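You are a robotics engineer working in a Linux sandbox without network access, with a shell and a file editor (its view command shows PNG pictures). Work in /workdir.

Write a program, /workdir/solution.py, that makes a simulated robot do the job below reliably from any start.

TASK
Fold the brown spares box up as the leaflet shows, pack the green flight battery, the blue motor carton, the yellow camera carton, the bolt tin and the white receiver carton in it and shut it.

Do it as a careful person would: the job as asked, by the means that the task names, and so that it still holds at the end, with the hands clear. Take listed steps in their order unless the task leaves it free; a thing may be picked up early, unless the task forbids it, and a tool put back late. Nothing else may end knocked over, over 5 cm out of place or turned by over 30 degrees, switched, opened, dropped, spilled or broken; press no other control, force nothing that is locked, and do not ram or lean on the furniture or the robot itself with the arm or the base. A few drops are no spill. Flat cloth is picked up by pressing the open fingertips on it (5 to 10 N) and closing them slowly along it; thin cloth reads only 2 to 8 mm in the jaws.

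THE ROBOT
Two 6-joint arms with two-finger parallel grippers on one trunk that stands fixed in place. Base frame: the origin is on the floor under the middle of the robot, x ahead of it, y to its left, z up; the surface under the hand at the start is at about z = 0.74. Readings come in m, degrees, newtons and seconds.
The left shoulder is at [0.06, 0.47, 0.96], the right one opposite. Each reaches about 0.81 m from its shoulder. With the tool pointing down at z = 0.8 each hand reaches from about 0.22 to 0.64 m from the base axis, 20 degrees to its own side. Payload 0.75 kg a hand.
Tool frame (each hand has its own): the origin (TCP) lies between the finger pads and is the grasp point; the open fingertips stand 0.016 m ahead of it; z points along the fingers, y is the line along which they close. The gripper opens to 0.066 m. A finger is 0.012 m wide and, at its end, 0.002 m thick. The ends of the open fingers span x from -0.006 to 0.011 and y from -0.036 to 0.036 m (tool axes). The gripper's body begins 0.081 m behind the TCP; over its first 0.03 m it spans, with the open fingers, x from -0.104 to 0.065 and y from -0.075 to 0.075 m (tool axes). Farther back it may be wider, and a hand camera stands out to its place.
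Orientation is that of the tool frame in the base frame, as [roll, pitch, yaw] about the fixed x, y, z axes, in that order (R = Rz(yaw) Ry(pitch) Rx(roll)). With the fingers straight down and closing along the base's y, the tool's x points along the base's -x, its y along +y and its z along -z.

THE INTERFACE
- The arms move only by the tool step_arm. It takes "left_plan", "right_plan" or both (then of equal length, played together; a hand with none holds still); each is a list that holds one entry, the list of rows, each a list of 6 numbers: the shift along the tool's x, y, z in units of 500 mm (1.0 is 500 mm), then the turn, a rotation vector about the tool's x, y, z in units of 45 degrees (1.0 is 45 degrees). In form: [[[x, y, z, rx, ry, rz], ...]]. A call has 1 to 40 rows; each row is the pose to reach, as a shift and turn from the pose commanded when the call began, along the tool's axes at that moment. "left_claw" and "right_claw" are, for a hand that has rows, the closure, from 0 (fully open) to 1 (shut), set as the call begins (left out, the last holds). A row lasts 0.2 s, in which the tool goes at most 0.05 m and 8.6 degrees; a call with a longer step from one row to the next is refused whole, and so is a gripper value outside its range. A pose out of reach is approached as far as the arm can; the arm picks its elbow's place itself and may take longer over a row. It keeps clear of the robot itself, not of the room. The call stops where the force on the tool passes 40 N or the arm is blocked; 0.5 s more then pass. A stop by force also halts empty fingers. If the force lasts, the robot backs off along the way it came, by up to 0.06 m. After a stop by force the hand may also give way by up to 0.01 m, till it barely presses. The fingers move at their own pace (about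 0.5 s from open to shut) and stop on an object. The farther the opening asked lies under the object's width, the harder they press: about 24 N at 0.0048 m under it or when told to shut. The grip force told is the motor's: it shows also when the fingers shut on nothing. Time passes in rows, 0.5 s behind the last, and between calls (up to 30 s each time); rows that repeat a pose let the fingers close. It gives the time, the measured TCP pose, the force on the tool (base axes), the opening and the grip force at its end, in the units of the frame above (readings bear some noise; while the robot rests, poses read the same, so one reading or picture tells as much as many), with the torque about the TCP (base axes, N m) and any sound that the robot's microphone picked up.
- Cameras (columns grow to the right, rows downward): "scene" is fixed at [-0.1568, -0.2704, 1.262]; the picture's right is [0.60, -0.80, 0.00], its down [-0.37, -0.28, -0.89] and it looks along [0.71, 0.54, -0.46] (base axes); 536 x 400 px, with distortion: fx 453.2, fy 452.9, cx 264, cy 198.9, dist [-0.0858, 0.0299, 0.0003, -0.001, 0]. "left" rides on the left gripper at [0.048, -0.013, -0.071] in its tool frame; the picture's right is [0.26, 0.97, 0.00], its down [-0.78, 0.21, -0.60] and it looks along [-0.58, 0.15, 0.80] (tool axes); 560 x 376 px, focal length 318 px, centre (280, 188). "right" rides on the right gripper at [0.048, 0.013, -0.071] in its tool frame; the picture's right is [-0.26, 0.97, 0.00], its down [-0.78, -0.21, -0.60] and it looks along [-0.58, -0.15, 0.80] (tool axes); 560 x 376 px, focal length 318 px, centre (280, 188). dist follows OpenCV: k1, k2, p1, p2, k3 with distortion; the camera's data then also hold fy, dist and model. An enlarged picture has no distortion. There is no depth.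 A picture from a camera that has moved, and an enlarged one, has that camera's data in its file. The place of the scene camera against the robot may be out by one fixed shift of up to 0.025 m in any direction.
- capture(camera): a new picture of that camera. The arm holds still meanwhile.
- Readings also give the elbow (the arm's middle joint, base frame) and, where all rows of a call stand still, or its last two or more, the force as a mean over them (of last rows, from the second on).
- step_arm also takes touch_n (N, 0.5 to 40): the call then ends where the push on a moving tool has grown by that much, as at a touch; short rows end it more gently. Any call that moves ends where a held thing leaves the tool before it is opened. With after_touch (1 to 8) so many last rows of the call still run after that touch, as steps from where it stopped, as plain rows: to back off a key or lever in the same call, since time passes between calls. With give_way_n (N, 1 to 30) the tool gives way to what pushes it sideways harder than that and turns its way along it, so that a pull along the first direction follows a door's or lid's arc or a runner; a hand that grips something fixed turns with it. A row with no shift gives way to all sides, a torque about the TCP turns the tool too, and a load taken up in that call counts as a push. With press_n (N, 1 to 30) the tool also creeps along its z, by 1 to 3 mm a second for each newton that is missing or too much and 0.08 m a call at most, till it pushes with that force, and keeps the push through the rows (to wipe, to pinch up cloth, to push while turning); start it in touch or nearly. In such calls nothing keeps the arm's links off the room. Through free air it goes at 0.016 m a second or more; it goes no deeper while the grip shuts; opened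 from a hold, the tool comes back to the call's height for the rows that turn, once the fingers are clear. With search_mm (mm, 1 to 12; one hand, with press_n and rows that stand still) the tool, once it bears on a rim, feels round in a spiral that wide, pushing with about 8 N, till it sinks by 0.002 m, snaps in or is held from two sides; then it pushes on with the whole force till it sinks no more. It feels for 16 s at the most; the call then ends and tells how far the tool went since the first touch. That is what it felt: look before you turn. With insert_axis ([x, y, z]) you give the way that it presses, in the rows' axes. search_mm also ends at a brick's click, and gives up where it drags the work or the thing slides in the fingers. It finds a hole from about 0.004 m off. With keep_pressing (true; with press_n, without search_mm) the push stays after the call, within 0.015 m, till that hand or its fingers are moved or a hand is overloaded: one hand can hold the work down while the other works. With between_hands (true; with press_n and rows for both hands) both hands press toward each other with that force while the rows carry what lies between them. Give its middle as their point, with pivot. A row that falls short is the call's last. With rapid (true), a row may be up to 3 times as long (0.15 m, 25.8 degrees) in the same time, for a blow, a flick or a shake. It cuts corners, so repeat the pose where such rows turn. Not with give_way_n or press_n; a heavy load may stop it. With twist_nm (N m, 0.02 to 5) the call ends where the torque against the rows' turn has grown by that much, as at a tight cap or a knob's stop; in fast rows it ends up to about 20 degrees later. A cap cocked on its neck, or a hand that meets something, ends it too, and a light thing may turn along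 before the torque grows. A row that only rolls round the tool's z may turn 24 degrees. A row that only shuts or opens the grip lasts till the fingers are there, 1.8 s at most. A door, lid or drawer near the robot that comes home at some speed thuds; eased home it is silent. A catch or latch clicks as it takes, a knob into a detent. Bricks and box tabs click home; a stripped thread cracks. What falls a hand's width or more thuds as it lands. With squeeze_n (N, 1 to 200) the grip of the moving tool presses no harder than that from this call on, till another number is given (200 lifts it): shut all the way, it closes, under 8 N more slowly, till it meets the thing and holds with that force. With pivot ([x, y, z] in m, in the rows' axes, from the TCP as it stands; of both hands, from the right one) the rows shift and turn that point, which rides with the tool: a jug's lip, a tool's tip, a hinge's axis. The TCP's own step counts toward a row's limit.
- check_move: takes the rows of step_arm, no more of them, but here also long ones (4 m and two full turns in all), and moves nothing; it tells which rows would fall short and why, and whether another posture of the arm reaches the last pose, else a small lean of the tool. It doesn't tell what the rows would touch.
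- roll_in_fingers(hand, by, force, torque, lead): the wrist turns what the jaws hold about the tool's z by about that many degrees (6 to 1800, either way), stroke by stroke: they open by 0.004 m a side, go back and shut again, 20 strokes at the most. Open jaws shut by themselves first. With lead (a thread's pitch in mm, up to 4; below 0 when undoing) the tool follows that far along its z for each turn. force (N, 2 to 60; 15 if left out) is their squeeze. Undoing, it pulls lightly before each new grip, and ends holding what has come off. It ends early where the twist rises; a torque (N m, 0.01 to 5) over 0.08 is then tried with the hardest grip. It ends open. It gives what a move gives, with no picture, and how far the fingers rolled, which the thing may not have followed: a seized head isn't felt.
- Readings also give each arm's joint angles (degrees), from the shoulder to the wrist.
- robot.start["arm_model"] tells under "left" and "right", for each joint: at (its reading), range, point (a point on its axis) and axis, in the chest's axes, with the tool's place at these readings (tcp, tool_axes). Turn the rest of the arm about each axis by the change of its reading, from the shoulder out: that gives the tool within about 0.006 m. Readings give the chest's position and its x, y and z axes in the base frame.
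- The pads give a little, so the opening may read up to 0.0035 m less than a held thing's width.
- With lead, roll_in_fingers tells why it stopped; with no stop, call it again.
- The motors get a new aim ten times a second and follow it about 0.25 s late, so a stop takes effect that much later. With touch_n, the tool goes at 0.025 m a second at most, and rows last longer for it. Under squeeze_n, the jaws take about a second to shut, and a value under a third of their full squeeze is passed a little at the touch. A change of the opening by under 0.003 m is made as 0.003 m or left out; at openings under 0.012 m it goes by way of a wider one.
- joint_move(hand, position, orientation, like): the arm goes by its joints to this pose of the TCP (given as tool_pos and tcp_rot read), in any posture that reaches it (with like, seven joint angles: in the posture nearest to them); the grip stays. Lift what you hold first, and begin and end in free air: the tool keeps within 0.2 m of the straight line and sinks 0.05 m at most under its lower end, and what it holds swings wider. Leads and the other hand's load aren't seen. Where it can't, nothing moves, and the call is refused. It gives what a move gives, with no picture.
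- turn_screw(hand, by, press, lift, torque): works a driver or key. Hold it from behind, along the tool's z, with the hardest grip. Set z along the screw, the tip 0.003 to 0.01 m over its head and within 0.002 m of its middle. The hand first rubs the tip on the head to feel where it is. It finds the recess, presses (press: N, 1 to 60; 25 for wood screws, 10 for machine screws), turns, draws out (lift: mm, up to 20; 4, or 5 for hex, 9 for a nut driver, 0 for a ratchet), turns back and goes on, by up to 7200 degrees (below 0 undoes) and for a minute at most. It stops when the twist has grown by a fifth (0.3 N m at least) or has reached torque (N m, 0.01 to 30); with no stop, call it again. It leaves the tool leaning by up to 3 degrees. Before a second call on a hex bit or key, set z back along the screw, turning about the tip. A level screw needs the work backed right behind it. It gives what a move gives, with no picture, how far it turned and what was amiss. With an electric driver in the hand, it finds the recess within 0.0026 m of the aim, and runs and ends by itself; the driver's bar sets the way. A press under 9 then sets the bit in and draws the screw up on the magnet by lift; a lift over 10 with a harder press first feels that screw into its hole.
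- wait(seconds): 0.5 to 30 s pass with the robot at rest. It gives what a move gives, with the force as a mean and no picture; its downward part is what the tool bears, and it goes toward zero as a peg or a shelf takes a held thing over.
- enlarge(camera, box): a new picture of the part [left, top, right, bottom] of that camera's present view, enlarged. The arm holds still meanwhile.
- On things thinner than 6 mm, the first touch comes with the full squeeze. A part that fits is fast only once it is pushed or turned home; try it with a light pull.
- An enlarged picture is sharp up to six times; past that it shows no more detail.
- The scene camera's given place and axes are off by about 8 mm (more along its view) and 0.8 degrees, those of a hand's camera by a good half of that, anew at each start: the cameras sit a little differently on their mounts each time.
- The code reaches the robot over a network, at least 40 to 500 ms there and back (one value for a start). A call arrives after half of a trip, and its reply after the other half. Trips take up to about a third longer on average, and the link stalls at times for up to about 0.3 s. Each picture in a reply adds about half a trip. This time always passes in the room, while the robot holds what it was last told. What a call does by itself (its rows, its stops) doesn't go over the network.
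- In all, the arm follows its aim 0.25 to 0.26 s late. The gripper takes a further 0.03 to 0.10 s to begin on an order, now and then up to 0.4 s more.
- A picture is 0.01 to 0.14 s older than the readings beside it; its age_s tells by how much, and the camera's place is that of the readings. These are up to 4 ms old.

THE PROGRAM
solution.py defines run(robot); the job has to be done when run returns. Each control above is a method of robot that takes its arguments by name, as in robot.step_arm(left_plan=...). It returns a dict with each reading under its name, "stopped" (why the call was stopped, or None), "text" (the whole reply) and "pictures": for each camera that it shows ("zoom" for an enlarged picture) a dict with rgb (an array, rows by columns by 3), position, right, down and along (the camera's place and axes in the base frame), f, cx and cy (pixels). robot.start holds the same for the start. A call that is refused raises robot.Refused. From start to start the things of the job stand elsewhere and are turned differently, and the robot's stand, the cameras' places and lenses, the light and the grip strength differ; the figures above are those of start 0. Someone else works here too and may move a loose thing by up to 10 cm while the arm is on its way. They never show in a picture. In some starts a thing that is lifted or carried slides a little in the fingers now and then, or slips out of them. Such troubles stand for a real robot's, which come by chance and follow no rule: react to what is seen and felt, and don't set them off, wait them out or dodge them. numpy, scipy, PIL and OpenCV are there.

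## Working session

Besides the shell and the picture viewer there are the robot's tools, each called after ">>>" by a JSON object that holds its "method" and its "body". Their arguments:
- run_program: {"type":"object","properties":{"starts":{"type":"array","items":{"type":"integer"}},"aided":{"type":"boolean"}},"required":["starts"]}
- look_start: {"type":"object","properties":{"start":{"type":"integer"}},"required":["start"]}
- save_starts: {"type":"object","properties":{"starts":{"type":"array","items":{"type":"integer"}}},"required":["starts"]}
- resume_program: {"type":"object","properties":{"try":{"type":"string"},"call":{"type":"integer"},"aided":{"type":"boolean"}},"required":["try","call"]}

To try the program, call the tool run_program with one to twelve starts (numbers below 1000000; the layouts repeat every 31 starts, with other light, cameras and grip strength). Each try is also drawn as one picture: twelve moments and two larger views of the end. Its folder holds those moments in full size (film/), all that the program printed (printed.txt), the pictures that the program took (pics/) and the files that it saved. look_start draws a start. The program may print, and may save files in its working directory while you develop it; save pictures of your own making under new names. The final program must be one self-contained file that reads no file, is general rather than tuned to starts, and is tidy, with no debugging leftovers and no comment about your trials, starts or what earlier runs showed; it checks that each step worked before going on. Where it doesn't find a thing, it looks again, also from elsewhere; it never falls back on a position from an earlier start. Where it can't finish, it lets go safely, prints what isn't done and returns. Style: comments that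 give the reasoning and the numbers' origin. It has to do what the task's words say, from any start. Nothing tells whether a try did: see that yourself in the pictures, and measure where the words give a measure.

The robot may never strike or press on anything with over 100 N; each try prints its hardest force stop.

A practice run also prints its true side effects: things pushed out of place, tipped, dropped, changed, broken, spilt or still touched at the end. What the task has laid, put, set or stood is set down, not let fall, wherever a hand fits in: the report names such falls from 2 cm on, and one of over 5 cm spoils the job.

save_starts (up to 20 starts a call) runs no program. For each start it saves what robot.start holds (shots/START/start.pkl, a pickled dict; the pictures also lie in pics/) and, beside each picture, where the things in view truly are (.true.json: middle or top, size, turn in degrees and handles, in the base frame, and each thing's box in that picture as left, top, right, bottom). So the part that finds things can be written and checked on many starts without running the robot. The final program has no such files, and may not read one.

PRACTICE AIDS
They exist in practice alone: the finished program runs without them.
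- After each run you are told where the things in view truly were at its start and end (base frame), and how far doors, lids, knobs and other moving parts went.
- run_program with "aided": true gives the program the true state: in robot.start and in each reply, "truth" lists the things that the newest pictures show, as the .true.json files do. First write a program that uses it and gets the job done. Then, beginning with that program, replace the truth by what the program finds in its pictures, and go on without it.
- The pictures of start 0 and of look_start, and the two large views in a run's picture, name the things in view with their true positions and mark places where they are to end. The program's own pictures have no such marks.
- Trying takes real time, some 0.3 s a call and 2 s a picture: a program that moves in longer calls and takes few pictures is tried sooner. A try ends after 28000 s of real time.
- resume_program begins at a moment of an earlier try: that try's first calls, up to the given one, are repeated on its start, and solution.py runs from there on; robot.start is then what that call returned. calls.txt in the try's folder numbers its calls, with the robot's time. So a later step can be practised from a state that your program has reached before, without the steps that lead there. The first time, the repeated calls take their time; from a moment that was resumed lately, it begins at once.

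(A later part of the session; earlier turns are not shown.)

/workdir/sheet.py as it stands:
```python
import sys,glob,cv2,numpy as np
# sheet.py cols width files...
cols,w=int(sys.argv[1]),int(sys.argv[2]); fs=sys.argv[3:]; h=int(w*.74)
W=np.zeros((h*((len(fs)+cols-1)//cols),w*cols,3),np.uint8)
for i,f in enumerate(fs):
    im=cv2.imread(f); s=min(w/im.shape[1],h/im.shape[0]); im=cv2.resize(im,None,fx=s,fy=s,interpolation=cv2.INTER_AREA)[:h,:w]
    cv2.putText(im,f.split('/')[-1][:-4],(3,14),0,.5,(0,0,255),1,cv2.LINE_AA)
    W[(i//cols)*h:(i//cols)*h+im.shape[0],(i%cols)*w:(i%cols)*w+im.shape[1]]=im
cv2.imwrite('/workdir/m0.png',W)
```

```bash
cd /workdir; cut -c1-170 runs/101_start69/log.txt | tail -50; for d in runs/101_start*; do echo "$d: $(grep -E 'DONE|GAVE|FAILED' $d/log.txt | cut -c1-100) | $(grep -c PRINT $d/log.txt)"; grep -E "PRINT|STOP" $d/log.txt | cut -c1-150; done
```

```text
cal 0.54 [-1.6  1.4  0.7]
  37 95s spot green 0.90 e [ 0.5  3.6 -6. ] 0 @[ 473. -217.  760.]
  39 98s spot blue 0.88 e [ 1.5  0.6 -6. ] -1 @[ 343. -219.  759.]
  41 101s spot white 0.70 e [-42.5 -70.5   0. ] 6 @[ 577. -189.  756.]
  41 101s spot white 0.65 e [-42.5 -66.5   0. ] 24 @[ 577. -189.  756.]
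  41 101s spot white 0.84 e [-40.5 -68.5   0. ] 3 @[ 577. -189.  756.]
  43 110s spot white 0.60 e [-44.5 -61.5   0. ] 6 @[ 577. -189.  756.]
  43 110s spot white 0.53 e [-46.5 -68.5   0. ] 30 @[ 577. -189.  756.]
  43 110s spot white 0.73 e [-45.5 -72.5   0. ] 6 @[ 577. -189.  756.]
  49 126s spot yellow 0.91 e [1.5 1.6 0. ] 2 @[ 413. -262.  759.]
  71 164s spot bolt 0.66 e [-152.5  108.5   -6. ] 3 @[ 539. -257.  756.]
  71 164s spot bolt 0.66 e [-152.5  108.5   -6. ] 3 @[ 539. -257.  756.]
  89 207s spot bolt 0.73 e [-148.5 -117.5   -6. ] 24 @[ 539. -257.  756.]
  89 207s spot bolt 0.73 e [-148.5 -117.5   -6. ] 24 @[ 539. -257.  756.]
  123 270s spot bolt 0.54 e [-243.5  578.5   -6. ] -36 @[ 539. -257.  756.]
  123 270s spot bolt 0.54 e [-243.5  578.5   -6. ] -36 @[ 539. -257.  756.]
  137 296s spot bolt 0.54 e [-192.5  644.5   -6. ] -3 @[ 539. -257.  756.]
  137 296s spot bolt 0.54 e [-192.5  644.5   -6. ] -3 @[ 539. -257.  756.]
GAVE UP the bolt tin could not be found
  WITHDRAW left None
  WITHDRAW right None

runs/101_start105: DONE | 1
  PRINT pack the white receiver carton: it is no longer where it was
runs/101_start115: DONE | 2
  PRINT pack the blue motor carton: stopped in row 4 (right hand): the held thing left the tool; the commanded pose is
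  PRINT pack the yellow camera carton: it is no longer where it was
runs/101_start62: DONE | 1
   STOP 326 stopped in row 1 (left hand): the force on the tool passed its limit at 42 N (the readings
  PRINT fold the wall top up: stopped in row 1 (left hand): the force on the tool passed its limit at 42 N (the readin
runs/101_start68: DONE | 1
  PRINT pack the yellow camera carton: it is no longer where it was
runs/101_start69: GAVE UP the bolt tin could not be found | 0
runs/101_start75: DONE | 0
runs/101_start81: DONE | 1
   STOP 420 stopped in row 1 (left hand): the force on the tool passed its limit at 40 N (the readings
  PRINT fold the right lid wing up: stopped in row 1 (left hand): the force on the tool passed its limit at 40 N (the 
runs/101_start86: DONE | 0
runs/101_start88: DONE | 4
   STOP 298 stopped in row 1 (left hand): the force on the tool passed its limit at 44 N (the readings
  PRINT fold the wall top up: stopped in row 1 (left hand): the force on the tool passed its limit at 44 N (the readin
  PRINT pack the green flight battery: stopped in row 4 (left hand): the held thing left the tool; the commanded pose 
  PRINT pack the green flight battery: stopped in row 4 (left hand): the held thing left the tool; the commanded pose 
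  PRINT pack the blue motor carton: it is no longer where it was
runs/101_start91: DONE | 1
  PRINT pack the bolt tin: it is no longer where it was
runs/101_start96: DONE | 0
runs/101_start97: DONE | 0
```

```bash
cd /workdir && cat src/survey.py src/see.py
```

```text
from bench import *
# ---------------------------------------------------------------- looking round

def survey_poses(arm, blank, seed, count=7):
    """Views of the blank that lie far apart in the joints, so that each zero error shows."""
    rng, found = np.random.default_rng(seed), []
    rim = apply(blank, rim_points(OUTLINE)[0])
    for _ in range(1500):
        target = apply(blank, [0, rng.uniform(-0.05, 0.22), 0])
        eye = target + rng.uniform([-0.2, -0.35, 0.2], [0.1, 0.35, 0.34])
        T = viewpoint(arm, eye, target, rot(Z, rng.uniform(0, 360)) @ X)
        q = arm.solve(T)
        if (arm.margin(q) > 8 and abs(q[3]) < 1.2 and T[2, 2] < -0.55 and T[2, 3] > blank[2, 3] + 0.13
                and 0.29 < T[0, 3] < 0.52 and apply(T, [-0.11, 0, -0.1])[0] < 0.6):
            p = apply(inv(T @ arm.mount), rim)
            # The fingers hide the picture's lower corners.
            clear = (p[:, 2] > 0) & (np.abs(p[:, 0]) < 0.8 * p[:, 2]) & (np.abs(p[:, 1]) < 0.55 * p[:, 2])
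            clear &= (p[:, 1] < -0.2 * p[:, 2]) | (np.abs(p[:, 0]) < 0.35 * p[:, 2])
            found.append((clear.sum(), q))
    found = [q for _, q in sorted(found, key=lambda f: -f[0])[:max(2 * count, len(found) // 2)]]
    chosen = found[:1]
    while len(chosen) < min(count, len(found)):
        chosen.append(max(found, key=lambda q: min(np.linalg.norm((q - c) * [2, 2, 1, 1.5, 1.5, 0.7]) for c in chosen)))
    return sorted(chosen, key=lambda q: q[5])


def blank_fits(ground, shots, blank):
    """The blank's outline fitted to each picture by itself, from near this place; the good fits only."""
    fits = [fit_view(blank_edges, shot, inv(shot["pose"]) @ ground.find(Box(blank), [shot], 0.12, 12)[0], (20, 10, 5, 3)) for shot in shots]
    return [fit for fit in fits if borne_out(fit) > max(50, 0.8 * len(fit[1].points))]


def measure(ground, shots, blank):
    """Calibrate on the pictures {arm: [shot]}. Returns the blank's pose and the misfit. From afar the
    blank looks much the same end for end (its middle is at y = 0.08), so both ways are tried."""
    fits = max(({arm: blank_fits(ground, shots[arm], way) for arm in shots} for way in (blank, blank @ on_table(0, 0.16, np.pi, 0))),
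               key=lambda fits: sum(borne_out(fit) for arm in fits for fit in fits[arm]))
    places = [edges.shot["pose"] @ view for arm in fits for view, edges in fits[arm]]
    if places:
        middle = np.median(places, axis=0)
        blank = on_table(*middle[:2, 3], heading_of(middle), ground.height)
    tips = {arm: fingertips(arm, shots[arm]) for arm in shots}
    if any(borne_out(tips[arm]) < 40 or len(fits[arm]) < 4 for arm in shots):  # the fingertips have 48 points
        return blank, np.inf
    return calibrate({arm: (tips[arm][1], fits[arm]) for arm in shots}, blank)


def survey(bench):
    """Find the blank, calibrate both arms on it, find the goods and map the table."""
    rig, flat, ground = bench.rig, Box(pose(p=X * 0.45)), bench.ground
    for arm in rig.arms:
        rig.jump(arm, PARK)
    for attempt in range(4):
        if attempt % 2 == 0:  # every other time, it goes by what the last close views have shown
            shots = [rig.look()]
            blank, share = ground.find(flat, shots)
            if share < 0.4 or attempt:  # the hands' cameras help to look for it
                for arm in rig.arms:
                    for turn in (-25, 15, 50):
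                        rig.swing(arm, PARK + np.radians([turn, -10, 0, 0, -25, 0]), width=OPEN)
                        shots.append(rig.look(arm))
                    rig.swing(arm, PARK)
                blank = ground.find(flat, shots)[0]
        shots = {arm: [] for arm in rig.arms}
        for arm in rig.arms:
            for q in survey_poses(arm, blank, attempt):
                rig.swing(arm, q, width=OPEN)
                shots[arm].append(rig.look(arm))
            rig.swing(arm, PARK)
        blank, misfit = measure(ground, shots, blank)
        if misfit < 0.85 + 0.15 * attempt:
            break
        for arm in rig.arms:
            arm.correct(np.zeros(20))
    else:
        raise Trouble("the flat box was not found")
    bench.box, bench.ground = Box(blank), Ground(blank[2, 3])
    for arm in rig.arms:
        for shot in shots[arm]:
            bench.ground.add(shot | {"pose": arm.true(shot["q"]) @ arm.mount}, bench.box)
    bench.ground.clear(bench.box)
    bench.ground.update()
    bench.seek(GOODS)
    bench.ground.update(bench.goods.values())
    bench.travel(rig.right, PARK)
from arm import *
# ---------------------------------------------------------------- pictures

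def layers(shot):
    """Brightness and brownness. Card is far redder than blue under any lamp; the table, the
    walls and the robot are grey. The 60 keeps the grain of dark places down."""
    if "light" not in shot:
        rgb = shot["rgb"].astype(np.float32)
        shot["light"] = rgb.sum(2)
        shot["brown"] = (rgb[..., 0] - rgb[..., 2]) / (shot["light"] + 60)
    return shot["light"], shot["brown"]


def normals(shot, view, points, along, outward):
    """Pixels of edge points and the edges' normals in the picture, pointing outward."""
    uv = pixels(shot, apply(view, points))
    t = pixels(shot, apply(view, points + along * MM)) - uv
    n = np.c_[t[:, 1], -t[:, 0]] / (np.linalg.norm(t, axis=1)[:, None] + 1e-9)
    out = pixels(shot, apply(view, points + outward * MM)) - uv
    return uv, n * np.sign((n * out).sum(1))[:, None]


def steepest_fall(image, uv, n, reach):
    """Where, within 'reach' pixels along each normal, the image falls most over 3 pixels."""
    k = np.arange(-reach - 2, reach + 2.1, 0.5)
    lines = uv[:, None] + k[None, :, None] * n[:, None]
    side = np.c_[n[:, 1], -n[:, 0]][:, None]
    values = sum(sample(image, lines + side * d) for d in (-1.5, 0, 1.5)) / 3
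    fall = cv2.GaussianBlur(values[:, :-6] - values[:, 6:], (5, 1), 0)
    i, r = fall[:, 1:-1].argmax(1) + 1, np.arange(len(uv))
    a, b, c = fall[r, i - 1], fall[r, i], fall[r, i + 1]
    offset = k[i + 3] + np.clip(0.25 * (a - c) / np.minimum(a - 2 * b + c, -1e-6), -0.5, 0.5)
    return uv + offset[:, None] * n, b


class Edges:
    """Points of a model's edges and where a picture shows them."""

    def __init__(self, shot, points, n, hits, keep):
        self.shot, self.points, self.n, self.hits = shot, points[keep], n[keep], hits[keep]

    def misfit(self, view):
        return ((pixels(self.shot, apply(view, self.points)) - self.hits) * self.n).sum(1)


def finger_edges(shot, view, reach):
    """The outline of the two open fingertips, dark against what lies behind."""
    points, along, outward = [], [], []
    for k in (-1, 1):
        for a, b, out in (((9.0, 35.2, 14), (13.0, 43.8, -6), (1, 0, 0)),
                          ((7.1, 33, 16), (0.1, 33, 16), (0, -1, 0)),
                          ((-2.1, 33.2, 14), (-10.2, 35.4, -9), (0, -1, 0))):
            a, b, out = np.multiply([a, b, out], [1, k, 1])
            points += list(np.linspace(a, b, 8) * MM)
            along += [unit(b - a)] * 8
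            outward += [out] * 8
    points = np.array(points)
    uv, n = normals(shot, view, points, np.array(along), np.array(outward, float))
    hits, rise = steepest_fall(-layers(shot)[0], uv, n, reach)
    return Edges(shot, points, n, hits, rise > 50)


# Half the outline of the flat blank (mm), from a rectified picture of it. Origin: the middle of
# the floor panel, on the table; y runs toward the lid.
HALF = np.array([(36, -200), (38, -203), (69, -203), (71, -200), (90.8, -200), (94.3, -144), (100.3, -144),
                 (100.3, -148), (136.5, -148), (146, -128), (146, -89.2), (148, -89.2), (148, 89.2),
                 (146, 89.2), (146, 128), (136.5, 148), (100.3, 148), (93, 149.6), (101, 151.3), (109.5, 157),
                 (118, 167.5), (127, 182), (135, 197.5), (135, 293), (93, 309.6), (92.7, 316.7), (87, 317),
                 (76, 359.6)]) * MM
OUTLINE = np.vstack([HALF, HALF[::-1] * [-1, 1]])
CARD = 3 * MM


def rim_points(polygon, step=6 * MM):
    """Points along the sides of a polygon (counter-clockwise), with the sides' directions."""
    points, along = [], []
    for a, b in zip(polygon, np.roll(polygon, -1, 0)):
        length = np.linalg.norm(b - a)
        if length > 8 * MM:
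            n = int(length / step)
            points += list(a + (np.arange(n)[:, None] + 0.5) / n * (b - a))
            along += [(b - a) / length] * n
    return np.pad(points, ((0, 0), (0, 1))), np.pad(along, ((0, 0), (0, 1)))


def card_edges(shot, view, points, along, outward, reach):
    """Where card gives way to something grey that is not a dark finger in front of it."""
    light, brown = layers(shot)
    uv, n = normals(shot, view, points, along, outward)
    hits, fall = steepest_fall(brown, uv, n, reach)
    inner, outer = sample(light, hits[:, None] + np.array([-3, 3])[:, None] * n[:, None]).T
    keep = (fall > 0.05) & in_view(shot, hits) & (outer > 0.45 * inner) & (apply(view, points)[:, 2] > 0.03)
    return Edges(shot, points, n, hits, keep)


def blank_edges(shot, view, reach):
    points, along = rim_points(OUTLINE)
    outward = np.cross(along, Z)
    # Where the cut face is in view, the outline is its lower edge.
    points[:, 2] = np.where(((inv(view)[:3, 3] - points) * outward).sum(1) > 0, 0, CARD)
    return card_edges(shot, view, points, along, outward, reach)


def fit_view(find, shot, view, reaches, doubt=(0.05, 0.1)):
    """Refine the pose of a model in the camera's axes, in ever narrower searches. 'doubt' is
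    how far (m, radians) it may go for the cost of one pixel."""
    for reach in reaches:
        edges = find(shot, view, reach)
        x = least_squares(lambda x: np.r_[edges.misfit(nudge(x) @ view), x / np.repeat(doubt, 3)],
                          np.zeros(6), loss="cauchy", f_scale=max(0.4, reach / 8), x_scale=0.01, max_nfev=25).x
        view = nudge(x) @ view
    return view, find(shot, view, reaches[-1])


def borne_out(fit):
    """How many of a fit's edge points lie where the picture shows them."""
    view, edges = fit
    return (np.abs(edges.misfit(view)) < 0.7).sum()


def fingertips(arm, shots):
    """The fit of the open fingertips, which are the same in all pictures of a hand's camera. A finger
    has several edges side by side, so the fit begins from all round the camera's given seat."""
    bright = dict(shots[0], rgb=np.percentile([s["rgb"] for s in shots], 75, axis=0))
    bright.pop("light", None)
    return max((fit_view(finger_edges, bright, pose(p=p) @ inv(arm.mount), (20, 10, 5, 2), (0.01, 0.003))
                for p in product((-0.009, 0, 0.009), repeat=3)), key=borne_out)


def calibrate(seen, blank):
    """Find the errors of each arm's build, and the blank's place, from {arm: (the fingertips' edges,
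    fits of the flat blank)}. Returns the blank's pose and the misfit, which is about 0.5 if all agrees."""
    # The spreads follow the robot's data sheet: the hand is off by some degrees, the camera's seat by
    # 5 mm and 0.4 degrees. A picture's own pose may be off by 0.5 mm and 0.1 degrees (play in the gears).
    spread = np.r_[np.radians([0.8, 0.6, 0.6, 2.4, 2, 2.2]), [5 * MM] * 3, np.radians([0.45] * 3),
                   [1 * MM] * 3, [3 * MM] * 3, np.radians([0.35] * 2)]
    play = np.r_[[0.5 * MM] * 3, np.radians([0.1] * 3)]
    base = np.r_[blank[:2, 3], np.arctan2(blank[1, 0], blank[0, 0]), blank[2, 3]]

    def whitened(edges, view):
        """The edges' own best view and the matrix that weighs a step from it."""
        fit = least_squares(lambda x: edges.misfit(nudge(x) @ view), np.zeros(6), loss="cauchy", f_scale=0.4, x_scale=0.01)
        info = fit.jac.T @ fit.jac / 0.6 ** 2 + np.eye(6)
        return nudge(fit.x) @ view, np.linalg.cholesky(np.linalg.inv(np.linalg.inv(info) + np.diag(play ** 2))).T

    measured = {arm: [(e.shot["q"], *whitened(e, view)) for view, e in views]
                for arm, (_, views) in seen.items()}

    def unpack(x):
        for arm, errors in zip(seen, x[4:].reshape(-1, len(spread))):
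            arm.correct(errors * spread)
        return on_table(*(base + x[:4] * [0.03, 0.03, 0.1, 0.002]))

    def misfit(x):
        B, out = unpack(x), [x]
        for arm, (tips, _) in seen.items():
            out.append(tips.misfit(inv(arm.mount)) / 1.0)
            for q, view, weight in measured[arm]:
                D = inv(arm.true(q) @ arm.mount) @ B @ inv(view)
                out.append(weight @ np.r_[D[:3, 3], rotvec(D[:3, :3])])
        return np.concatenate(out)

    fit = least_squares(misfit, np.zeros(4 + len(spread) * len(seen)), loss="soft_l1", f_scale=2)
    return unpack(fit.x), np.sqrt(np.mean(fit.fun ** 2))
```

```bash
cd /workdir; wc -l src/*.py; cat src/bench.py
```

```text
   284 src/arm.py
   239 src/bench.py
    56 src/blank.py
    74 src/box.py
   524 src/fold.py
   105 src/goods.py
   130 src/kin.py
    34 src/lens.py
    71 src/main.py
   161 src/pack.py
   164 src/see.py
   106 src/shut.py
    85 src/survey.py
   155 src/track.py
  2188 total
from goods import *
# ---------------------------------------------------------------- the work place

PARK = np.radians([5, 0, 75, 0, 95, 0])  # hand high beside the work, clear of the other arm
TRUNK = Block(pose(), (0.36, 1.2, 0.93))  # the robot keeps its hands out of this (from check_move)


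def ease(arm, poses):
    """The least margin of the joints over the poses; more than 20 degrees is of no use."""
    q, least = None, 20.0
    for T in poses:
        q = arm.solve(T, q)
        if q is None:
            return -180.0
        least = min(least, arm.margin(q))
    return least


def viewpoint(arm, eye, target, right):
    """The tool pose that puts the hand's camera at 'eye', with 'target' a little above the middle
    of its picture, where the fingers hide the least."""
    z = unit(target - eye)
    x = unit(right - z * np.dot(right, z))
    return pose(np.c_[x, np.cross(z, x), z] @ spin(0, np.radians(-8)), eye) @ inv(arm.mount)


class Bench:
    """What is known of the table, the box and the goods, and the free moves among them."""

    def __init__(self, rig):
        self.rig, self.ground = rig, Ground(0.74)
        self.box, self.goods = None, {}
        self.vacated = []  # places on the board from which goods were taken
        self.relayed = []  # the goods that the right hand has carried, once for each time
        self.doubted = None  # the thing that seemed to be gone when the hand last came for it

    def blocks(self, arm, but=None, alone=False):
        """The goods and the robot itself; 'alone', without the other hand, which can make room."""
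        other = self.rig.other(arm).goal
        hand = [Block(other @ pose(p=(-0.02, 0, -0.2)), (0.17, 0.15, 0.14)), Block(other @ pose(p=(0, 0, -0.06)), (0.05, 0.1, 0.076))]
        return [TRUNK] + [t for name, t in self.goods.items() if name != but] + ([] if alone else hand)

    def panels(self):
        spans = {name: (p.outline.min(0), p.outline.max(0)) for name, p in PANELS.items()}
        return [Block(self.box.frame(name) @ pose(p=np.r_[(low + high) / 2, 0]), np.r_[high - low, CARD])
                for name, (low, high) in spans.items()]

    def room(self, poses, blocks, width=OPEN, spared=0.0):
        """How far the hand, but for the last 'spared' m of its fingers, keeps from all things at each
        pose. What is only known as a patch on the table is taken as 6.5 cm high, and as 30 cm at
        the back, where the leaflet stands."""
        skin = hand_points(width)
        skin = skin[skin[:, 2] <= TIP[2] - spared]
        points = np.array([apply(T, skin) for T in poses])
        height = points[..., 2] - self.ground.height
        apart = np.maximum(self.ground.at(self.ground.to_tall, points), height - np.where(points[..., 0] > 0.66, 0.3, 0.065))
        over = height + 0.8 * np.maximum(skin[:, 2] + 0.01, 0)  # the tips may touch the table
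        return np.min([apart, over] + [b.distance(points) for b in blocks], axis=(0, 2))

    def best(self, arm, options, what, width=OPEN):
        """Of the options (cost, poses, way) for work on the box, the way that leaves the joints
        the most margin and the hand 8 mm of room."""
        blocks, panels, top, way = self.blocks(arm), self.panels(), -np.inf, None
        for score, poses, this in sorted(((ease(arm, p) - cost, p, w) for cost, p, w in options), key=lambda o: -o[0]):
            if score <= top:
                break
            room = min(self.room(poses, blocks, width).min(), self.room(poses, panels, width, 0.075).min())
            score -= max(8 - room / MM, 0)
            if score > top:
                top, way = score, this
        if top < -25:
            raise Trouble(f"the {arm.side} hand finds no way to {what}")
        return way, top

    def travel(self, arm, goal, width=None, carried=None):
        """A free move to a pose or to joint angles. It is straight in the joints but for the
        shoulder, which lifts the hand over what is in the way. A carried thing sticks out
        from the fingers, so it goes up first and comes down last."""
        rig, blocks = self.rig, self.blocks(arm, carried) + self.panels()
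        if arm.lost:
            rig.jump(arm, arm.q)
        start, end = arm.aim, arm.solve(goal) if np.ndim(goal) == 2 else goal
        if end is None:
            raise Trouble(f"the {arm.side} hand does not reach {goal[:3, 3].round(3)}")
        t = np.linspace(0, 1, 19)
        on, most, gain = (np.clip(1.5 * t - 0.25, 0, 1), 0.045, 0.25) if carried else (t, 0.035, 0.05)
        ways = []
        for lift in np.radians(range(0, 41, 5)):
            path = start + np.outer(on, end - start) - np.outer(np.minimum(6 * np.minimum(t, 1 - t), 1) * lift, np.eye(6)[1])
            rooms = self.room([arm.true(q) for q in path], blocks)
            wanted = np.minimum(most, np.minimum(rooms[0] + gain * on, rooms[-1] + gain * (1 - on)) - 0.003)
            ways.append((min((rooms - wanted).min(), 0) - lift * MM, path))
            if np.all(rooms > wanted):
                break
        rig.swing(arm, *max(ways, key=lambda way: way[0])[1][[3, 15, 18]], width=width)

    def is_low(self, arm):
        """True if the hand may be touching something; the open lid stands 23 cm high."""
        return arm.now[2, 3] < self.ground.height + 0.25

    def withdraw(self, arm):
        """Let go where the hand is, and leave: first back along the fingers, then up."""
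        arm.press, arm.pinning, arm.aim = 0.0, False, arm.q
        back = arm.now @ pose(p=-Z * 0.02)
        self.rig.move(arm, shifted(arm.now, Z * 3 * MM), width=min(arm.width + 0.014, OPEN), squeeze_n=200)
        for rise in (0.07, 0.04, 0.01):
            if ease(arm, [back, shifted(back, Z * rise)]) > -4:
                self.rig.move(arm, back, shifted(back, Z * rise), step=0.015)
                break

    def until(self, done, step, what, tries=3):
        """Repeat a step until the check says that it has worked."""
        for _ in range(tries):
            try:
                step()
            except Trouble as trouble:
                print(f"{what}: {trouble}")
                for arm in self.rig.arms:
                    if not arm.pinning and self.is_low(arm):
                        self.withdraw(arm)
            if done():
                return
        raise Trouble(f"could not {what}")

    def view(self, arm, target, slant=(0, 0, 0), distance=0.24):
        """A picture of this point, from above or, as 'slant' has it, from one side."""
        options = []
        for aside in [np.zeros(3)] + [rot(Z, a) @ X * r for a in range(0, 360, 45) for r in (0.25, 0.55, 0.9)]:
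            for roll in range(0, 360, 30):
                T = viewpoint(arm, target + distance * unit(Z + slant + aside), target, rot(Z, roll) @ X)
                q = arm.solve(T)
                if arm.margin(q) > 3 and q[4] > 0.4:
                    options.append((np.linalg.norm((q - arm.aim) * [2, 2, 1, 1, 1, 0.7]) + 5 * np.linalg.norm(aside), T))
        blocks = self.blocks(arm) + self.panels()
        for _, T in sorted(options, key=lambda option: option[0]):
            if self.room([T], blocks)[0] > 0.025:
                self.travel(arm, T, OPEN)
                return self.rig.look(arm)
        raise Trouble(f"the {arm.side} hand finds no view of {target.round(2)}")

    def track(self, point=(0, 0, 0), loose=None, slant=(0, 0, 0), spread=(0.22, 0.22, 0), or_else=()):
        """Look at this point of the box (mm, its axes) from two sides and bring its model up to date;
        'or_else' are other angles that it may have. Where the pictures do not bear the model out,
        look again from farther off and other sides."""
        arm, loose = self.rig.left, loose or {}

        def rating(fit):
            """Shut, the box is almost square; a large turn has to be borne out well."""
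            return fit[0] - gap(fit[1].place, self.box.place)[1] / 600

        for turn, distance in ((0, 0.32), (90, 0.4), (0, 0.32), (45, 0.4), (90, 0.32), (135, 0.4), (45, 0.32)):
            target = apply(self.box.place, np.array(point) * MM)
            slants = [self.box.place[:3, :3] @ (slant + k * rot(Z, turn) @ spread) for k in (-1, 1)]
            slants.sort(key=lambda s: -np.dot(s, arm.now[:3, 3] - target))
            shots = [self.view(arm, target, s, distance) for s in slants]
            states = [self.box.bent(angles) for angles in ({}, *or_else)]
            fits = [refit(state, shots, loose) for state in states]
            if loose and max(fits, key=rating)[0] < 0.95:  # an edge that moves along the line of sight misleads the search
                fits.append(refit(self.box, shots, loose, search=False))
            share, box = max(fits, key=rating)
            if share < 0.85:  # it may have been pushed or moved
                guesses = [Box(shifted(self.box.place, rot(Z, a) @ X * 0.02), (box if or_else else self.box).angle) for a in range(0, 360, 90)]
                guesses += [Box(self.ground.find(state, shots, 0.14, 72)[0], state.angle) for state in states]
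                share, box = max([(share + 0.03, box)] + [refit(guess, shots, loose) for guess in guesses], key=rating)
            if share > 0.65:
                jump, self.box = gap(box.place, self.box.place)[0], box
                if distance < 0.35 and jump < 0.05:
                    return self.box.angle
        raise Trouble("the box is not to be seen as expected")

    def nearer(self, point):
        """The arm that looks after this part of the table; the other one makes room."""
        arm = self.rig.right if point[1] < 0.03 else self.rig.left
        self.make_room(arm, point)
        return arm

    def make_room(self, arm, point):
        other = self.rig.other(arm)
        if abs(other.now[1, 3] - point[1]) < 0.3:
            self.travel(other, PARK)

    def alike(self, name):
        """The other things of the same paint, which might run into this one in a picture."""
        return [thing for other, thing in self.goods.items() if other != name and GOODS[other][1] == GOODS[name][1]]

    def sight(self, arm, names, point):
        """Look down at this point. If one of these things lies there, on any of its faces, note how and
        return its name. Glare can pale a paint, so a fit that leaves doubt gets a second look, from aside."""
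        fits = []
        for slant in ((0, 0, 0), (-0.25, 0.2 if arm is self.rig.left else -0.2, 0)):
            shot = self.view(arm, np.r_[point[:2], self.ground.height + 0.025], slant, 0.2)
            self.ground.add(shot, self.box)
            for doubt, order in ((0, [0, 1, 2]), (0.12, [0, 2, 1]), (0.12, [1, 2, 0])):
                for name in names:
                    size = np.array(GOODS[name][0])[order] * MM
                    share, thing = spot(without(shot, self.alike(name)), name, size, self.ground.height, point, 0.05)
                    fits.append((share - doubt, name, thing))
                share, name, thing = max(fits, key=lambda fit: fit[0])
                if share > 0.86:
                    break
            if not 0.45 < share < 0.86:
                break
        if share < 0.72:
            return None
        self.goods[name] = thing
        return name

    def scan(self, station, missing):
        """One wide picture; what looks like one of the missing things from afar gets a close look."""
        arm = self.nearer(station)
        shot = self.view(arm, np.r_[station, self.ground.height], distance=0.3)
        self.ground.add(shot, self.box)
        passed = [thing for name, thing in self.goods.items() if name not in missing]
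        for name in missing * 2:
            if name in missing:
                size = np.array(GOODS[name][0]) * MM
                share, place = match(without(shot, passed), name, size, self.ground.height, station, 0.16, 3 * MM, np.radians(range(0, 180, 15)))
                if share > 0.35:
                    found = place[0, 3] < 0.67 and self.sight(arm, [n for n in missing if GOODS[n][1] == GOODS[name][1]], place[:3, 3])
                    passed.append(self.goods[found] if found else Block(place, size + 0.01))
                    if found:
                        missing.remove(found)

    def seek(self, names):
        """Search the table for these goods, outward from where they were last seen, or else from the others."""
        def places(names):
            return [self.goods[name].place[:2, 3] for name in names if name in self.goods]

        missing = list(names)
        stations = places(missing) + [np.array([x, y]) for x in (0.37, 0.48, 0.59) for y in np.arange(-0.42, 0.55, 0.12)]
        while missing and stations:
            likely = np.mean(places(missing) or places(GOODS) or [(0.45, -0.2)], axis=0)
            stations.sort(key=lambda station: -np.linalg.norm(station - likely))
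            try:
                self.scan(stations.pop(), missing)
            except Trouble as trouble:
                print(f"look for the {missing[0]}: {trouble}")
        if missing:
            raise Trouble(f"the {' and the '.join(missing)} could not be found")
```

```bash
cd /workdir; cat src/goods.py
```

```text
from track import *
# ---------------------------------------------------------------- finding the goods

class Block:
    """Something box-shaped that stands on its 'place'."""

    def __init__(self, place, size):
        self.place, self.size = place, np.array(size, float)

    def corners(self):
        return apply(self.place, np.array([(x, y, z) for x in (-0.5, 0.5) for y in (-0.5, 0.5) for z in (0, 1)]) * self.size)

    def distance(self, points):
        d = np.abs(apply(inv(self.place), points) - self.size * Z / 2) - self.size / 2
        return np.linalg.norm(np.maximum(d, 0), axis=-1) + np.minimum(d.max(-1), 0)


# Length, width and height (mm) as pictures show them, and the paint: the range of its hue (degrees)
# and its least saturation at both ends of that; None for white or bare metal. Glare turns the
# yellow pale and greenish, while card and wood stay below hue 45.
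TIN = "bolt tin"
GOODS = {
    "green flight battery": ((75, 34, 29), (95, 158, 0.22, 0.22)),
    "blue motor carton": ((44, 44, 27), (205, 248, 0.42, 0.42)),
    "yellow camera carton": ((50, 36, 26), (42, 68, 0.53, 0.2)),
    TIN: ((45, 45, 20), None),
    "white receiver carton": ((42, 30, 20), None),
}
BOARD = 6 * MM  # thickness of the wooden board that they come on


def is_round(name, size):
    return name == TIN and size[0] == size[1]


def paints(shot, hue):
    """Masks of where a picture has this hue. For None, of where it is grey and brighter than the table, as the
    tops of the tin (1.3 to 1.5 times) and of the white carton (1.6) are; two, since the light is uneven."""
    if hue is None:
        light, brown, tint = colours(shot)
        return [(light > least) & (np.abs(brown) < 0.05) & (np.abs(tint) < 0.06) for least in (1.16, 1.42)]
    h, s, v = cv2.split(cv2.cvtColor(np.float32(cv2.GaussianBlur(shot["rgb"], (3, 3), 0)), cv2.COLOR_RGB2HSV))
    return [(h > hue[0]) & (h < hue[1]) & (s > np.interp(h, hue[:2], hue[2:])) & (v > 50)]


def without(shot, things):
    """The picture with these things masked."""
    return shot | {"open": shot["open"] * (1 - cv2.dilate(painted(shot, [thing.corners() for thing in things]), np.ones((5, 5))))}


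def match(shot, name, size, foot, around, reach, cell, headings):
    """Lay the picture on a level plane through the thing and slide its outline over that, up to
    'reach' from 'around'. A coloured thing shows its sides too, a bright one only its top.
    Returns the share of the outline that is filled, less that of a rim round it, and the place."""
    hue, half = GOODS[name][1], int(0.07 / cell)
    steps = np.arange(-int(reach / cell) - half, int(reach / cell) + half + 1) * cell
    level = foot + size[2] * (1 if hue is None else 0.5)
    plane = np.dstack(np.meshgrid(around[0] + steps, around[1] + steps, level, indexing="ij"))
    points = apply(inv(shot["pose"]), plane)
    uv = pixels(shot, points)
    seen = in_view(shot, uv) & (points[..., 2] > 0.05)

    def disc(diameter):
        return cv2.getStructuringElement(cv2.MORPH_ELLIPSE, (int(diameter / cell) | 1,) * 2)

    def laid(mask):
        """The print leaves holes and notches in the paint; the hull of each small patch is free of them."""
        image = sample(np.float32(mask * shot["open"]), uv) * seen
        image = cv2.morphologyEx(np.uint8(image > 0.4), cv2.MORPH_CLOSE, disc(0.008))
        for patch in cv2.findContours(image, cv2.RETR_EXTERNAL, cv2.CHAIN_APPROX_SIMPLE)[0]:
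            if cv2.minEnclosingCircle(patch)[1] * cell < 0.06:
                cv2.fillConvexPoly(image, cv2.convexHull(patch), 1)
        return np.float32(image)

    images = [laid(mask) for mask in paints(shot, hue)]
    eye = shot["pose"][:3, 3] - np.r_[around[:2], level]
    circle = is_round(name, size)
    angles = np.radians(range(0, 360, 10) if circle else range(45, 360, 90))
    outline = np.c_[np.cos(angles), np.sin(angles)] * size[:2] / (2 if circle else np.sqrt(2))
    found = []
    for heading in headings[:1] if circle else headings:
        corners = outline @ spin(2, heading)[:2, :2].T
        shown = [eye[:2] + (corners - eye[:2]) * eye[2] / (eye[2] - k * (foot + size[2] - level)) for k in (-1, 1)]
        cells = np.vstack(shown)[:, ::-1] / cell + half
        inside = cv2.fillConvexPoly(np.zeros((2 * half + 1,) * 2, np.uint8), cv2.convexHull(np.int32(cells * 16)), 1, shift=4)
        rim = cv2.dilate(inside, disc(0.014)) - inside
        stencil = np.float32(inside / inside.sum() - rim / rim.sum())
        fits = np.max([cv2.matchTemplate(image, stencil, cv2.TM_CCORR) for image in images], axis=0)
        found.append((fits.max(), heading, np.unravel_index(fits.argmax(), fits.shape)))
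    share, heading, (i, j) = max(found)
    return share, on_table(*plane[i + half, j + half, :2], heading, foot)


def spot(shot, name, size, table, around, reach):
    """How well the thing fits anywhere within 'reach' of 'around', and the thing as it lies there."""
    _, place = match(shot, name, size, table, around, reach, 3 * MM, np.radians(range(0, 180, 15)))
    angles = np.radians(range(0, 360, 10))
    ring = apply(place, np.c_[np.cos(angles), np.sin(angles), 0 * angles] * (size / 2 + 0.012))
    foot = table + BOARD * ((sample(evidence(shot), pixels(shot, apply(inv(shot["pose"]), ring))[None]) > 0.5).mean() > 0.3)
    share, place = match(shot, name, size, foot, place[:3, 3], 0.012, MM, np.radians(range(0, 180, 3)))
    for other, (its_size, hue) in GOODS.items():  # the tin and the white carton differ in shape only
        if hue == GOODS[name][1] and other != name:
            if match(shot, other, np.array(its_size) * MM, foot, place[:3, 3], 0.008, MM, np.radians(range(0, 180, 6)))[0] > share:
                return 0.0, None
    return share, Block(place, size)
```

```bash
cd /workdir; cat src/survey.py; cat runs/101_start69/printed.txt | head -120; ls runs/101_start69/pics
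```

```text
from bench import *
# ---------------------------------------------------------------- looking round

def survey_poses(arm, blank, seed, count=7):
    """Views of the blank that lie far apart in the joints, so that each zero error shows."""
    rng, found = np.random.default_rng(seed), []
    rim = apply(blank, rim_points(OUTLINE)[0])
    for _ in range(1500):
        target = apply(blank, [0, rng.uniform(-0.05, 0.22), 0])
        eye = target + rng.uniform([-0.2, -0.35, 0.2], [0.1, 0.35, 0.34])
        T = viewpoint(arm, eye, target, rot(Z, rng.uniform(0, 360)) @ X)
        q = arm.solve(T)
        if (arm.margin(q) > 8 and abs(q[3]) < 1.2 and T[2, 2] < -0.55 and T[2, 3] > blank[2, 3] + 0.13
                and 0.29 < T[0, 3] < 0.52 and apply(T, [-0.11, 0, -0.1])[0] < 0.6):
            p = apply(inv(T @ arm.mount), rim)
            # The fingers hide the picture's lower corners.
            clear = (p[:, 2] > 0) & (np.abs(p[:, 0]) < 0.8 * p[:, 2]) & (np.abs(p[:, 1]) < 0.55 * p[:, 2])
            clear &= (p[:, 1] < -0.2 * p[:, 2]) | (np.abs(p[:, 0]) < 0.35 * p[:, 2])
            found.append((clear.sum(), q))
    found = [q for _, q in sorted(found, key=lambda f: -f[0])[:max(2 * count, len(found) // 2)]]
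    chosen = found[:1]
    while len(chosen) < min(count, len(found)):
        chosen.append(max(found, key=lambda q: min(np.linalg.norm((q - c) * [2, 2, 1, 1.5, 1.5, 0.7]) for c in chosen)))
    return sorted(chosen, key=lambda q: q[5])


def blank_fits(ground, shots, blank):
    """The blank's outline fitted to each picture by itself, from near this place; the good fits only."""
    fits = [fit_view(blank_edges, shot, inv(shot["pose"]) @ ground.find(Box(blank), [shot], 0.12, 12)[0], (20, 10, 5, 3)) for shot in shots]
    return [fit for fit in fits if borne_out(fit) > max(50, 0.8 * len(fit[1].points))]


def measure(ground, shots, blank):
    """Calibrate on the pictures {arm: [shot]}. Returns the blank's pose and the misfit. From afar the
    blank looks much the same end for end (its middle is at y = 0.08), so both ways are tried."""
    fits = max(({arm: blank_fits(ground, shots[arm], way) for arm in shots} for way in (blank, blank @ on_table(0, 0.16, np.pi, 0))),
               key=lambda fits: sum(borne_out(fit) for arm in fits for fit in fits[arm]))
    places = [edges.shot["pose"] @ view for arm in fits for view, edges in fits[arm]]
    if places:
        middle = np.median(places, axis=0)
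        blank = on_table(*middle[:2, 3], heading_of(middle), ground.height)
    tips = {arm: fingertips(arm, shots[arm]) for arm in shots}
    if any(borne_out(tips[arm]) < 40 or len(fits[arm]) < 4 for arm in shots):  # the fingertips have 48 points
        return blank, np.inf
    return calibrate({arm: (tips[arm][1], fits[arm]) for arm in shots}, blank)


def survey(bench):
    """Find the blank, calibrate both arms on it, find the goods and map the table."""
    rig, flat, ground = bench.rig, Box(pose(p=X * 0.45)), bench.ground
    for arm in rig.arms:
        rig.jump(arm, PARK)
    for attempt in range(4):
        if attempt % 2 == 0:  # every other time, it goes by what the last close views have shown
            shots = [rig.look()]
            blank, share = ground.find(flat, shots)
            if share < 0.4 or attempt:  # the hands' cameras help to look for it
                for arm in rig.arms:
                    for turn in (-25, 15, 50):
                        rig.swing(arm, PARK + np.radians([turn, -10, 0, 0, -25, 0]), width=OPEN)
                        shots.append(rig.look(arm))
                    rig.swing(arm, PARK)
                blank = ground.find(flat, shots)[0]
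        shots = {arm: [] for arm in rig.arms}
        for arm in rig.arms:
            for q in survey_poses(arm, blank, attempt):
                rig.swing(arm, q, width=OPEN)
                shots[arm].append(rig.look(arm))
            rig.swing(arm, PARK)
        blank, misfit = measure(ground, shots, blank)
        if misfit < 0.85 + 0.15 * attempt:
            break
        for arm in rig.arms:
            arm.correct(np.zeros(20))
    else:
        raise Trouble("the flat box was not found")
    bench.box, bench.ground = Box(blank), Ground(blank[2, 3])
    for arm in rig.arms:
        for shot in shots[arm]:
            bench.ground.add(shot | {"pose": arm.true(shot["q"]) @ arm.mount}, bench.box)
    bench.ground.clear(bench.box)
    bench.ground.update()
    bench.seek(GOODS)
    bench.ground.update(bench.goods.values())
    bench.travel(rig.right, PARK)
000_left.json
000_left.png
000_right.json
000_right.png
000_scene.json
000_scene.png
003_scene.json
003_scene.png
006_left.json
006_left.png
008_left.json
008_left.png
011_left.json
011_left.png
014_left.json
014_left.png
016_left.json
016_left.png
019_left.json
019_left.png
021_left.json
021_left.png
026_right.json
026_right.png
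028_right.json
028_right.png
031_right.json
031_right.png
033_right.json
033_right.png
036_right.json
036_right.png
038_right.json
038_right.png
041_right.json
041_right.png
045_right.json
045_right.png
047_right.json
047_right.png
049_right.json
049_right.png
052_right.json
052_right.png
055_right.json
055_right.png
058_right.json
058_right.png
060_right.json
060_right.png
063_right.json
063_right.png
065_right.json
065_right.png
067_right.json
067_right.png
070_right.json
070_right.png
072_right.json
072_right.png
074_right.json
074_right.png
077_right.json
077_right.png
079_right.json
079_right.png
082_right.json
082_right.png
084_right.json
084_right.png
086_right.json
086_right.png
089_right.json
089_right.png
091_right.json
091_right.png
094_right.json
094_right.png
096_right.json
096_right.png
098_right.json
098_right.png
101_right.json
101_right.png
103_right.json
103_right.png
105_right.json
105_right.png
107_right.json
107_right.png
110_right.json
110_right.png
112_right.json
112_right.png
115_left.json
115_left.png
117_left.json
117_left.png
119_left.json
119_left.png
121_left.json
121_left.png
124_left.json
124_left.png
126_left.json
126_left.png
128_left.json
128_left.png
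130_left.json
130_left.png
132_left.json
132_left.png
135_left.json
135_left.png
137_left.json
137_left.png
139_left.json
139_left.png
141_left.json
141_left.png
143_left.json
143_left.png
146_left.json
146_left.png
148_left.json
148_left.png
150_left.json
150_left.png
152_left.json
152_left.png
155_left.json
155_left.png
157_left.json
157_left.png
159_left.json
159_left.png
161_left.json
161_left.png
164_left.json
164_left.png
166_left.json
166_left.png
168_left.json
168_left.png
170_left.json
170_left.png
173_left.json
173_left.png
182_scene.json
182_scene.png
183_zoom.json
183_zoom.png
```

```bash
cd /workdir; ls runs/101_start69/; head -80 runs/101_start69/detail.txt; head -30 runs/101_start69/log.txt; python3 sheet.py 3 560 runs/101_start69/pics/{041,045,047,049,052,055}_right.png
```

```text
calls.txt
detail.txt
film
film.png
log.txt
pics
printed.txt
s_154_end.png
solution.py
cal 0.54 [-1.6  1.4  0.7]
  37 95s spot green 0.90 e [ 0.5  3.6 -6. ] 0 @[ 473. -217.  760.]
  39 98s spot blue 0.88 e [ 1.5  0.6 -6. ] -1 @[ 343. -219.  759.]
  41 101s spot bolt 0.00 
  41 101s spot white 0.70 e [-42.5 -70.5   0. ] 6 @[ 577. -189.  756.]
  41 101s spot bolt 0.00 
  41 101s spot white 0.65 e [-42.5 -66.5   0. ] 24 @[ 577. -189.  756.]
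  41 101s spot bolt 0.00 
  41 101s spot white 0.84 e [-40.5 -68.5   0. ] 3 @[ 577. -189.  756.]
  43 110s spot bolt 0.00 
  43 110s spot white 0.60 e [-44.5 -61.5   0. ] 6 @[ 577. -189.  756.]
  43 110s spot bolt 0.00 
  43 110s spot white 0.53 e [-46.5 -68.5   0. ] 30 @[ 577. -189.  756.]
  43 110s spot bolt 0.00 
  43 110s spot white 0.73 e [-45.5 -72.5   0. ] 6 @[ 577. -189.  756.]
  45 119s spot bolt 0.00 
  45 119s spot bolt 0.00 
  45 119s spot bolt 0.00 
  49 126s spot yellow 0.91 e [1.5 1.6 0. ] 2 @[ 413. -262.  759.]
  57 136s spot bolt 0.00 
  57 136s spot bolt 0.00 
  57 136s spot bolt 0.00 
  63 146s spot bolt 0.00 
  63 146s spot bolt 0.00 
  63 146s spot bolt 0.00 
  69 158s spot bolt 0.00 e [-68.5  96.5  -6. ] -6 @[ 539. -257.  756.]
  69 158s spot bolt 0.00 e [-68.5  96.5   0. ] -9 @[ 539. -257.  756.]
  69 158s spot bolt 0.00 e [-68.5  96.5   0. ] -9 @[ 539. -257.  756.]
  71 164s spot bolt 0.00 
  71 164s spot bolt 0.66 e [-152.5  108.5   -6. ] 3 @[ 539. -257.  756.]
  71 164s spot bolt 0.66 e [-152.5  108.5   -6. ] 3 @[ 539. -257.  756.]
  73 170s spot bolt 0.00 e [-254.5   54.5   -6. ] -6 @[ 539. -257.  756.]
  73 170s spot bolt 0.00 e [-254.5   54.5   -6. ] -9 @[ 539. -257.  756.]
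  73 170s spot bolt 0.00 e [-254.5   54.5   -6. ] -9 @[ 539. -257.  756.]
  77 178s spot bolt 0.00 e [-158.5 -254.5   -6. ] -6 @[ 539. -257.  756.]
  77 178s spot bolt 0.00 e [-158.5 -254.5   -6. ] -9 @[ 539. -257.  756.]
  77 178s spot bolt 0.00 e [-158.5 -254.5   -6. ] -9 @[ 539. -257.  756.]
  79 182s spot bolt 0.00 
  79 182s spot bolt 0.00 
  79 182s spot bolt 0.00 
  83 194s spot bolt 0.00 
  83 194s spot bolt 0.00 
  83 194s spot bolt 0.00 
  87 202s spot bolt 0.00 e [ -88.5 -242.5   -6. ] -6 @[ 539. -257.  756.]
  87 202s spot bolt 0.00 e [ -88.5 -242.5   -6. ] -9 @[ 539. -257.  756.]
  87 202s spot bolt 0.00 e [ -88.5 -242.5   -6. ] -9 @[ 539. -257.  756.]
  89 207s spot bolt 0.00 
  89 207s spot bolt 0.73 e [-148.5 -117.5   -6. ] 24 @[ 539. -257.  756.]
  89 207s spot bolt 0.73 e [-148.5 -117.5   -6. ] 24 @[ 539. -257.  756.]
  91 212s spot bolt 0.00 e [-157.5 -131.5   -6. ] -6 @[ 539. -257.  756.]
  91 212s spot bolt 0.00 e [-157.5 -131.5   -6. ] -9 @[ 539. -257.  756.]
  91 212s spot bolt 0.00 e [-157.5 -131.5   -6. ] -9 @[ 539. -257.  756.]
  97 223s spot bolt 0.00 e [-227.5  135.5   -6. ] -6 @[ 539. -257.  756.]
  97 223s spot bolt 0.00 e [-227.5  135.5   -6. ] -9 @[ 539. -257.  756.]
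  97 223s spot bolt 0.00 e [-227.5  135.5   -6. ] -9 @[ 539. -257.  756.]
  99 228s spot bolt 0.00 e [-176.5  117.5   -6. ] -6 @[ 539. -257.  756.]
  99 228s spot bolt 0.00 e [-176.5  117.5   -6. ] -9 @[ 539. -257.  756.]
  99 228s spot bolt 0.00 e [-176.5  117.5   -6. ] -9 @[ 539. -257.  756.]
  109 245s spot bolt 0.00 e [-28.5 273.5   0. ] -6 @[ 539. -257.  756.]
  109 245s spot bolt 0.00 e [-28.5 273.5   0. ] -9 @[ 539. -257.  756.]
  109 245s spot bolt 0.00 e [-28.5 273.5   0. ] -9 @[ 539. -257.  756.]
  113 253s spot bolt 0.00 e [-264.5  558.5   -6. ] -6 @[ 539. -257.  756.]
  113 253s spot bolt 0.00 e [-264.5  558.5   -6. ] -9 @[ 539. -257.  756.]
  113 253s spot bolt 0.00 e [-264.5  558.5   -6. ] -9 @[ 539. -257.  756.]
  121 266s spot bolt 0.00 
  121 266s spot bolt 0.48 e [-251.5  677.5   -6. ] 12 @[ 539. -257.  756.]
  121 266s spot bolt 0.48 e [-251.5  677.5   -6. ] 12 @[ 539. -257.  756.]
  123 270s spot bolt 0.00 
  123 270s spot bolt 0.54 e [-243.5  578.5   -6. ] -36 @[ 539. -257.  756.]
  123 270s spot bolt 0.54 e [-243.5  578.5   -6. ] -36 @[ 539. -257.  756.]
  127 276s spot bolt 0.00 
  127 276s spot bolt 0.44 e [-203.5  694.5   -6. ] 33 @[ 539. -257.  756.]
  127 276s spot bolt 0.44 e [-203.5  694.5   -6. ] 33 @[ 539. -257.  756.]
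  129 281s spot bolt 0.00 e [-326.5  669.5   -6. ] -6 @[ 539. -257.  756.]
  129 281s spot bolt 0.00 e [-326.5  669.5   -6. ] -9 @[ 539. -257.  756.]
  129 281s spot bolt 0.00 e [-326.5  669.5   -6. ] -9 @[ 539. -257.  756.]
  135 292s spot bolt 0.00 
  135 292s spot bolt 0.00 
  135 292s spot bolt 0.00 
  137 296s spot bolt 0.00 
cal 0.54 [-1.6  1.4  0.7]
  37 95s spot green 0.90 e [ 0.5  3.6 -6. ] 0 @[ 473. -217.  760.]
  39 98s spot blue 0.88 e [ 1.5  0.6 -6. ] -1 @[ 343. -219.  759.]
  41 101s spot white 0.70 e [-42.5 -70.5   0. ] 6 @[ 577. -189.  756.]
  41 101s spot white 0.65 e [-42.5 -66.5   0. ] 24 @[ 577. -189.  756.]
  41 101s spot white 0.84 e [-40.5 -68.5   0. ] 3 @[ 577. -189.  756.]
  43 110s spot white 0.60 e [-44.5 -61.5   0. ] 6 @[ 577. -189.  756.]
  43 110s spot white 0.53 e [-46.5 -68.5   0. ] 30 @[ 577. -189.  756.]
  43 110s spot white 0.73 e [-45.5 -72.5   0. ] 6 @[ 577. -189.  756.]
  49 126s spot yellow 0.91 e [1.5 1.6 0. ] 2 @[ 413. -262.  759.]
  71 164s spot bolt 0.66 e [-152.5  108.5   -6. ] 3 @[ 539. -257.  756.]
  71 164s spot bolt 0.66 e [-152.5  108.5   -6. ] 3 @[ 539. -257.  756.]
  89 207s spot bolt 0.73 e [-148.5 -117.5   -6. ] 24 @[ 539. -257.  756.]
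  89 207s spot bolt 0.73 e [-148.5 -117.5   -6. ] 24 @[ 539. -257.  756.]
  123 270s spot bolt 0.54 e [-243.5  578.5   -6. ] -36 @[ 539. -257.  756.]
  123 270s spot bolt 0.54 e [-243.5  578.5   -6. ] -36 @[ 539. -257.  756.]
  137 296s spot bolt 0.54 e [-192.5  644.5   -6. ] -3 @[ 539. -257.  756.]
  137 296s spot bolt 0.54 e [-192.5  644.5   -6. ] -3 @[ 539. -257.  756.]
GAVE UP the bolt tin could not be found
  WITHDRAW left None
  WITHDRAW right None
```

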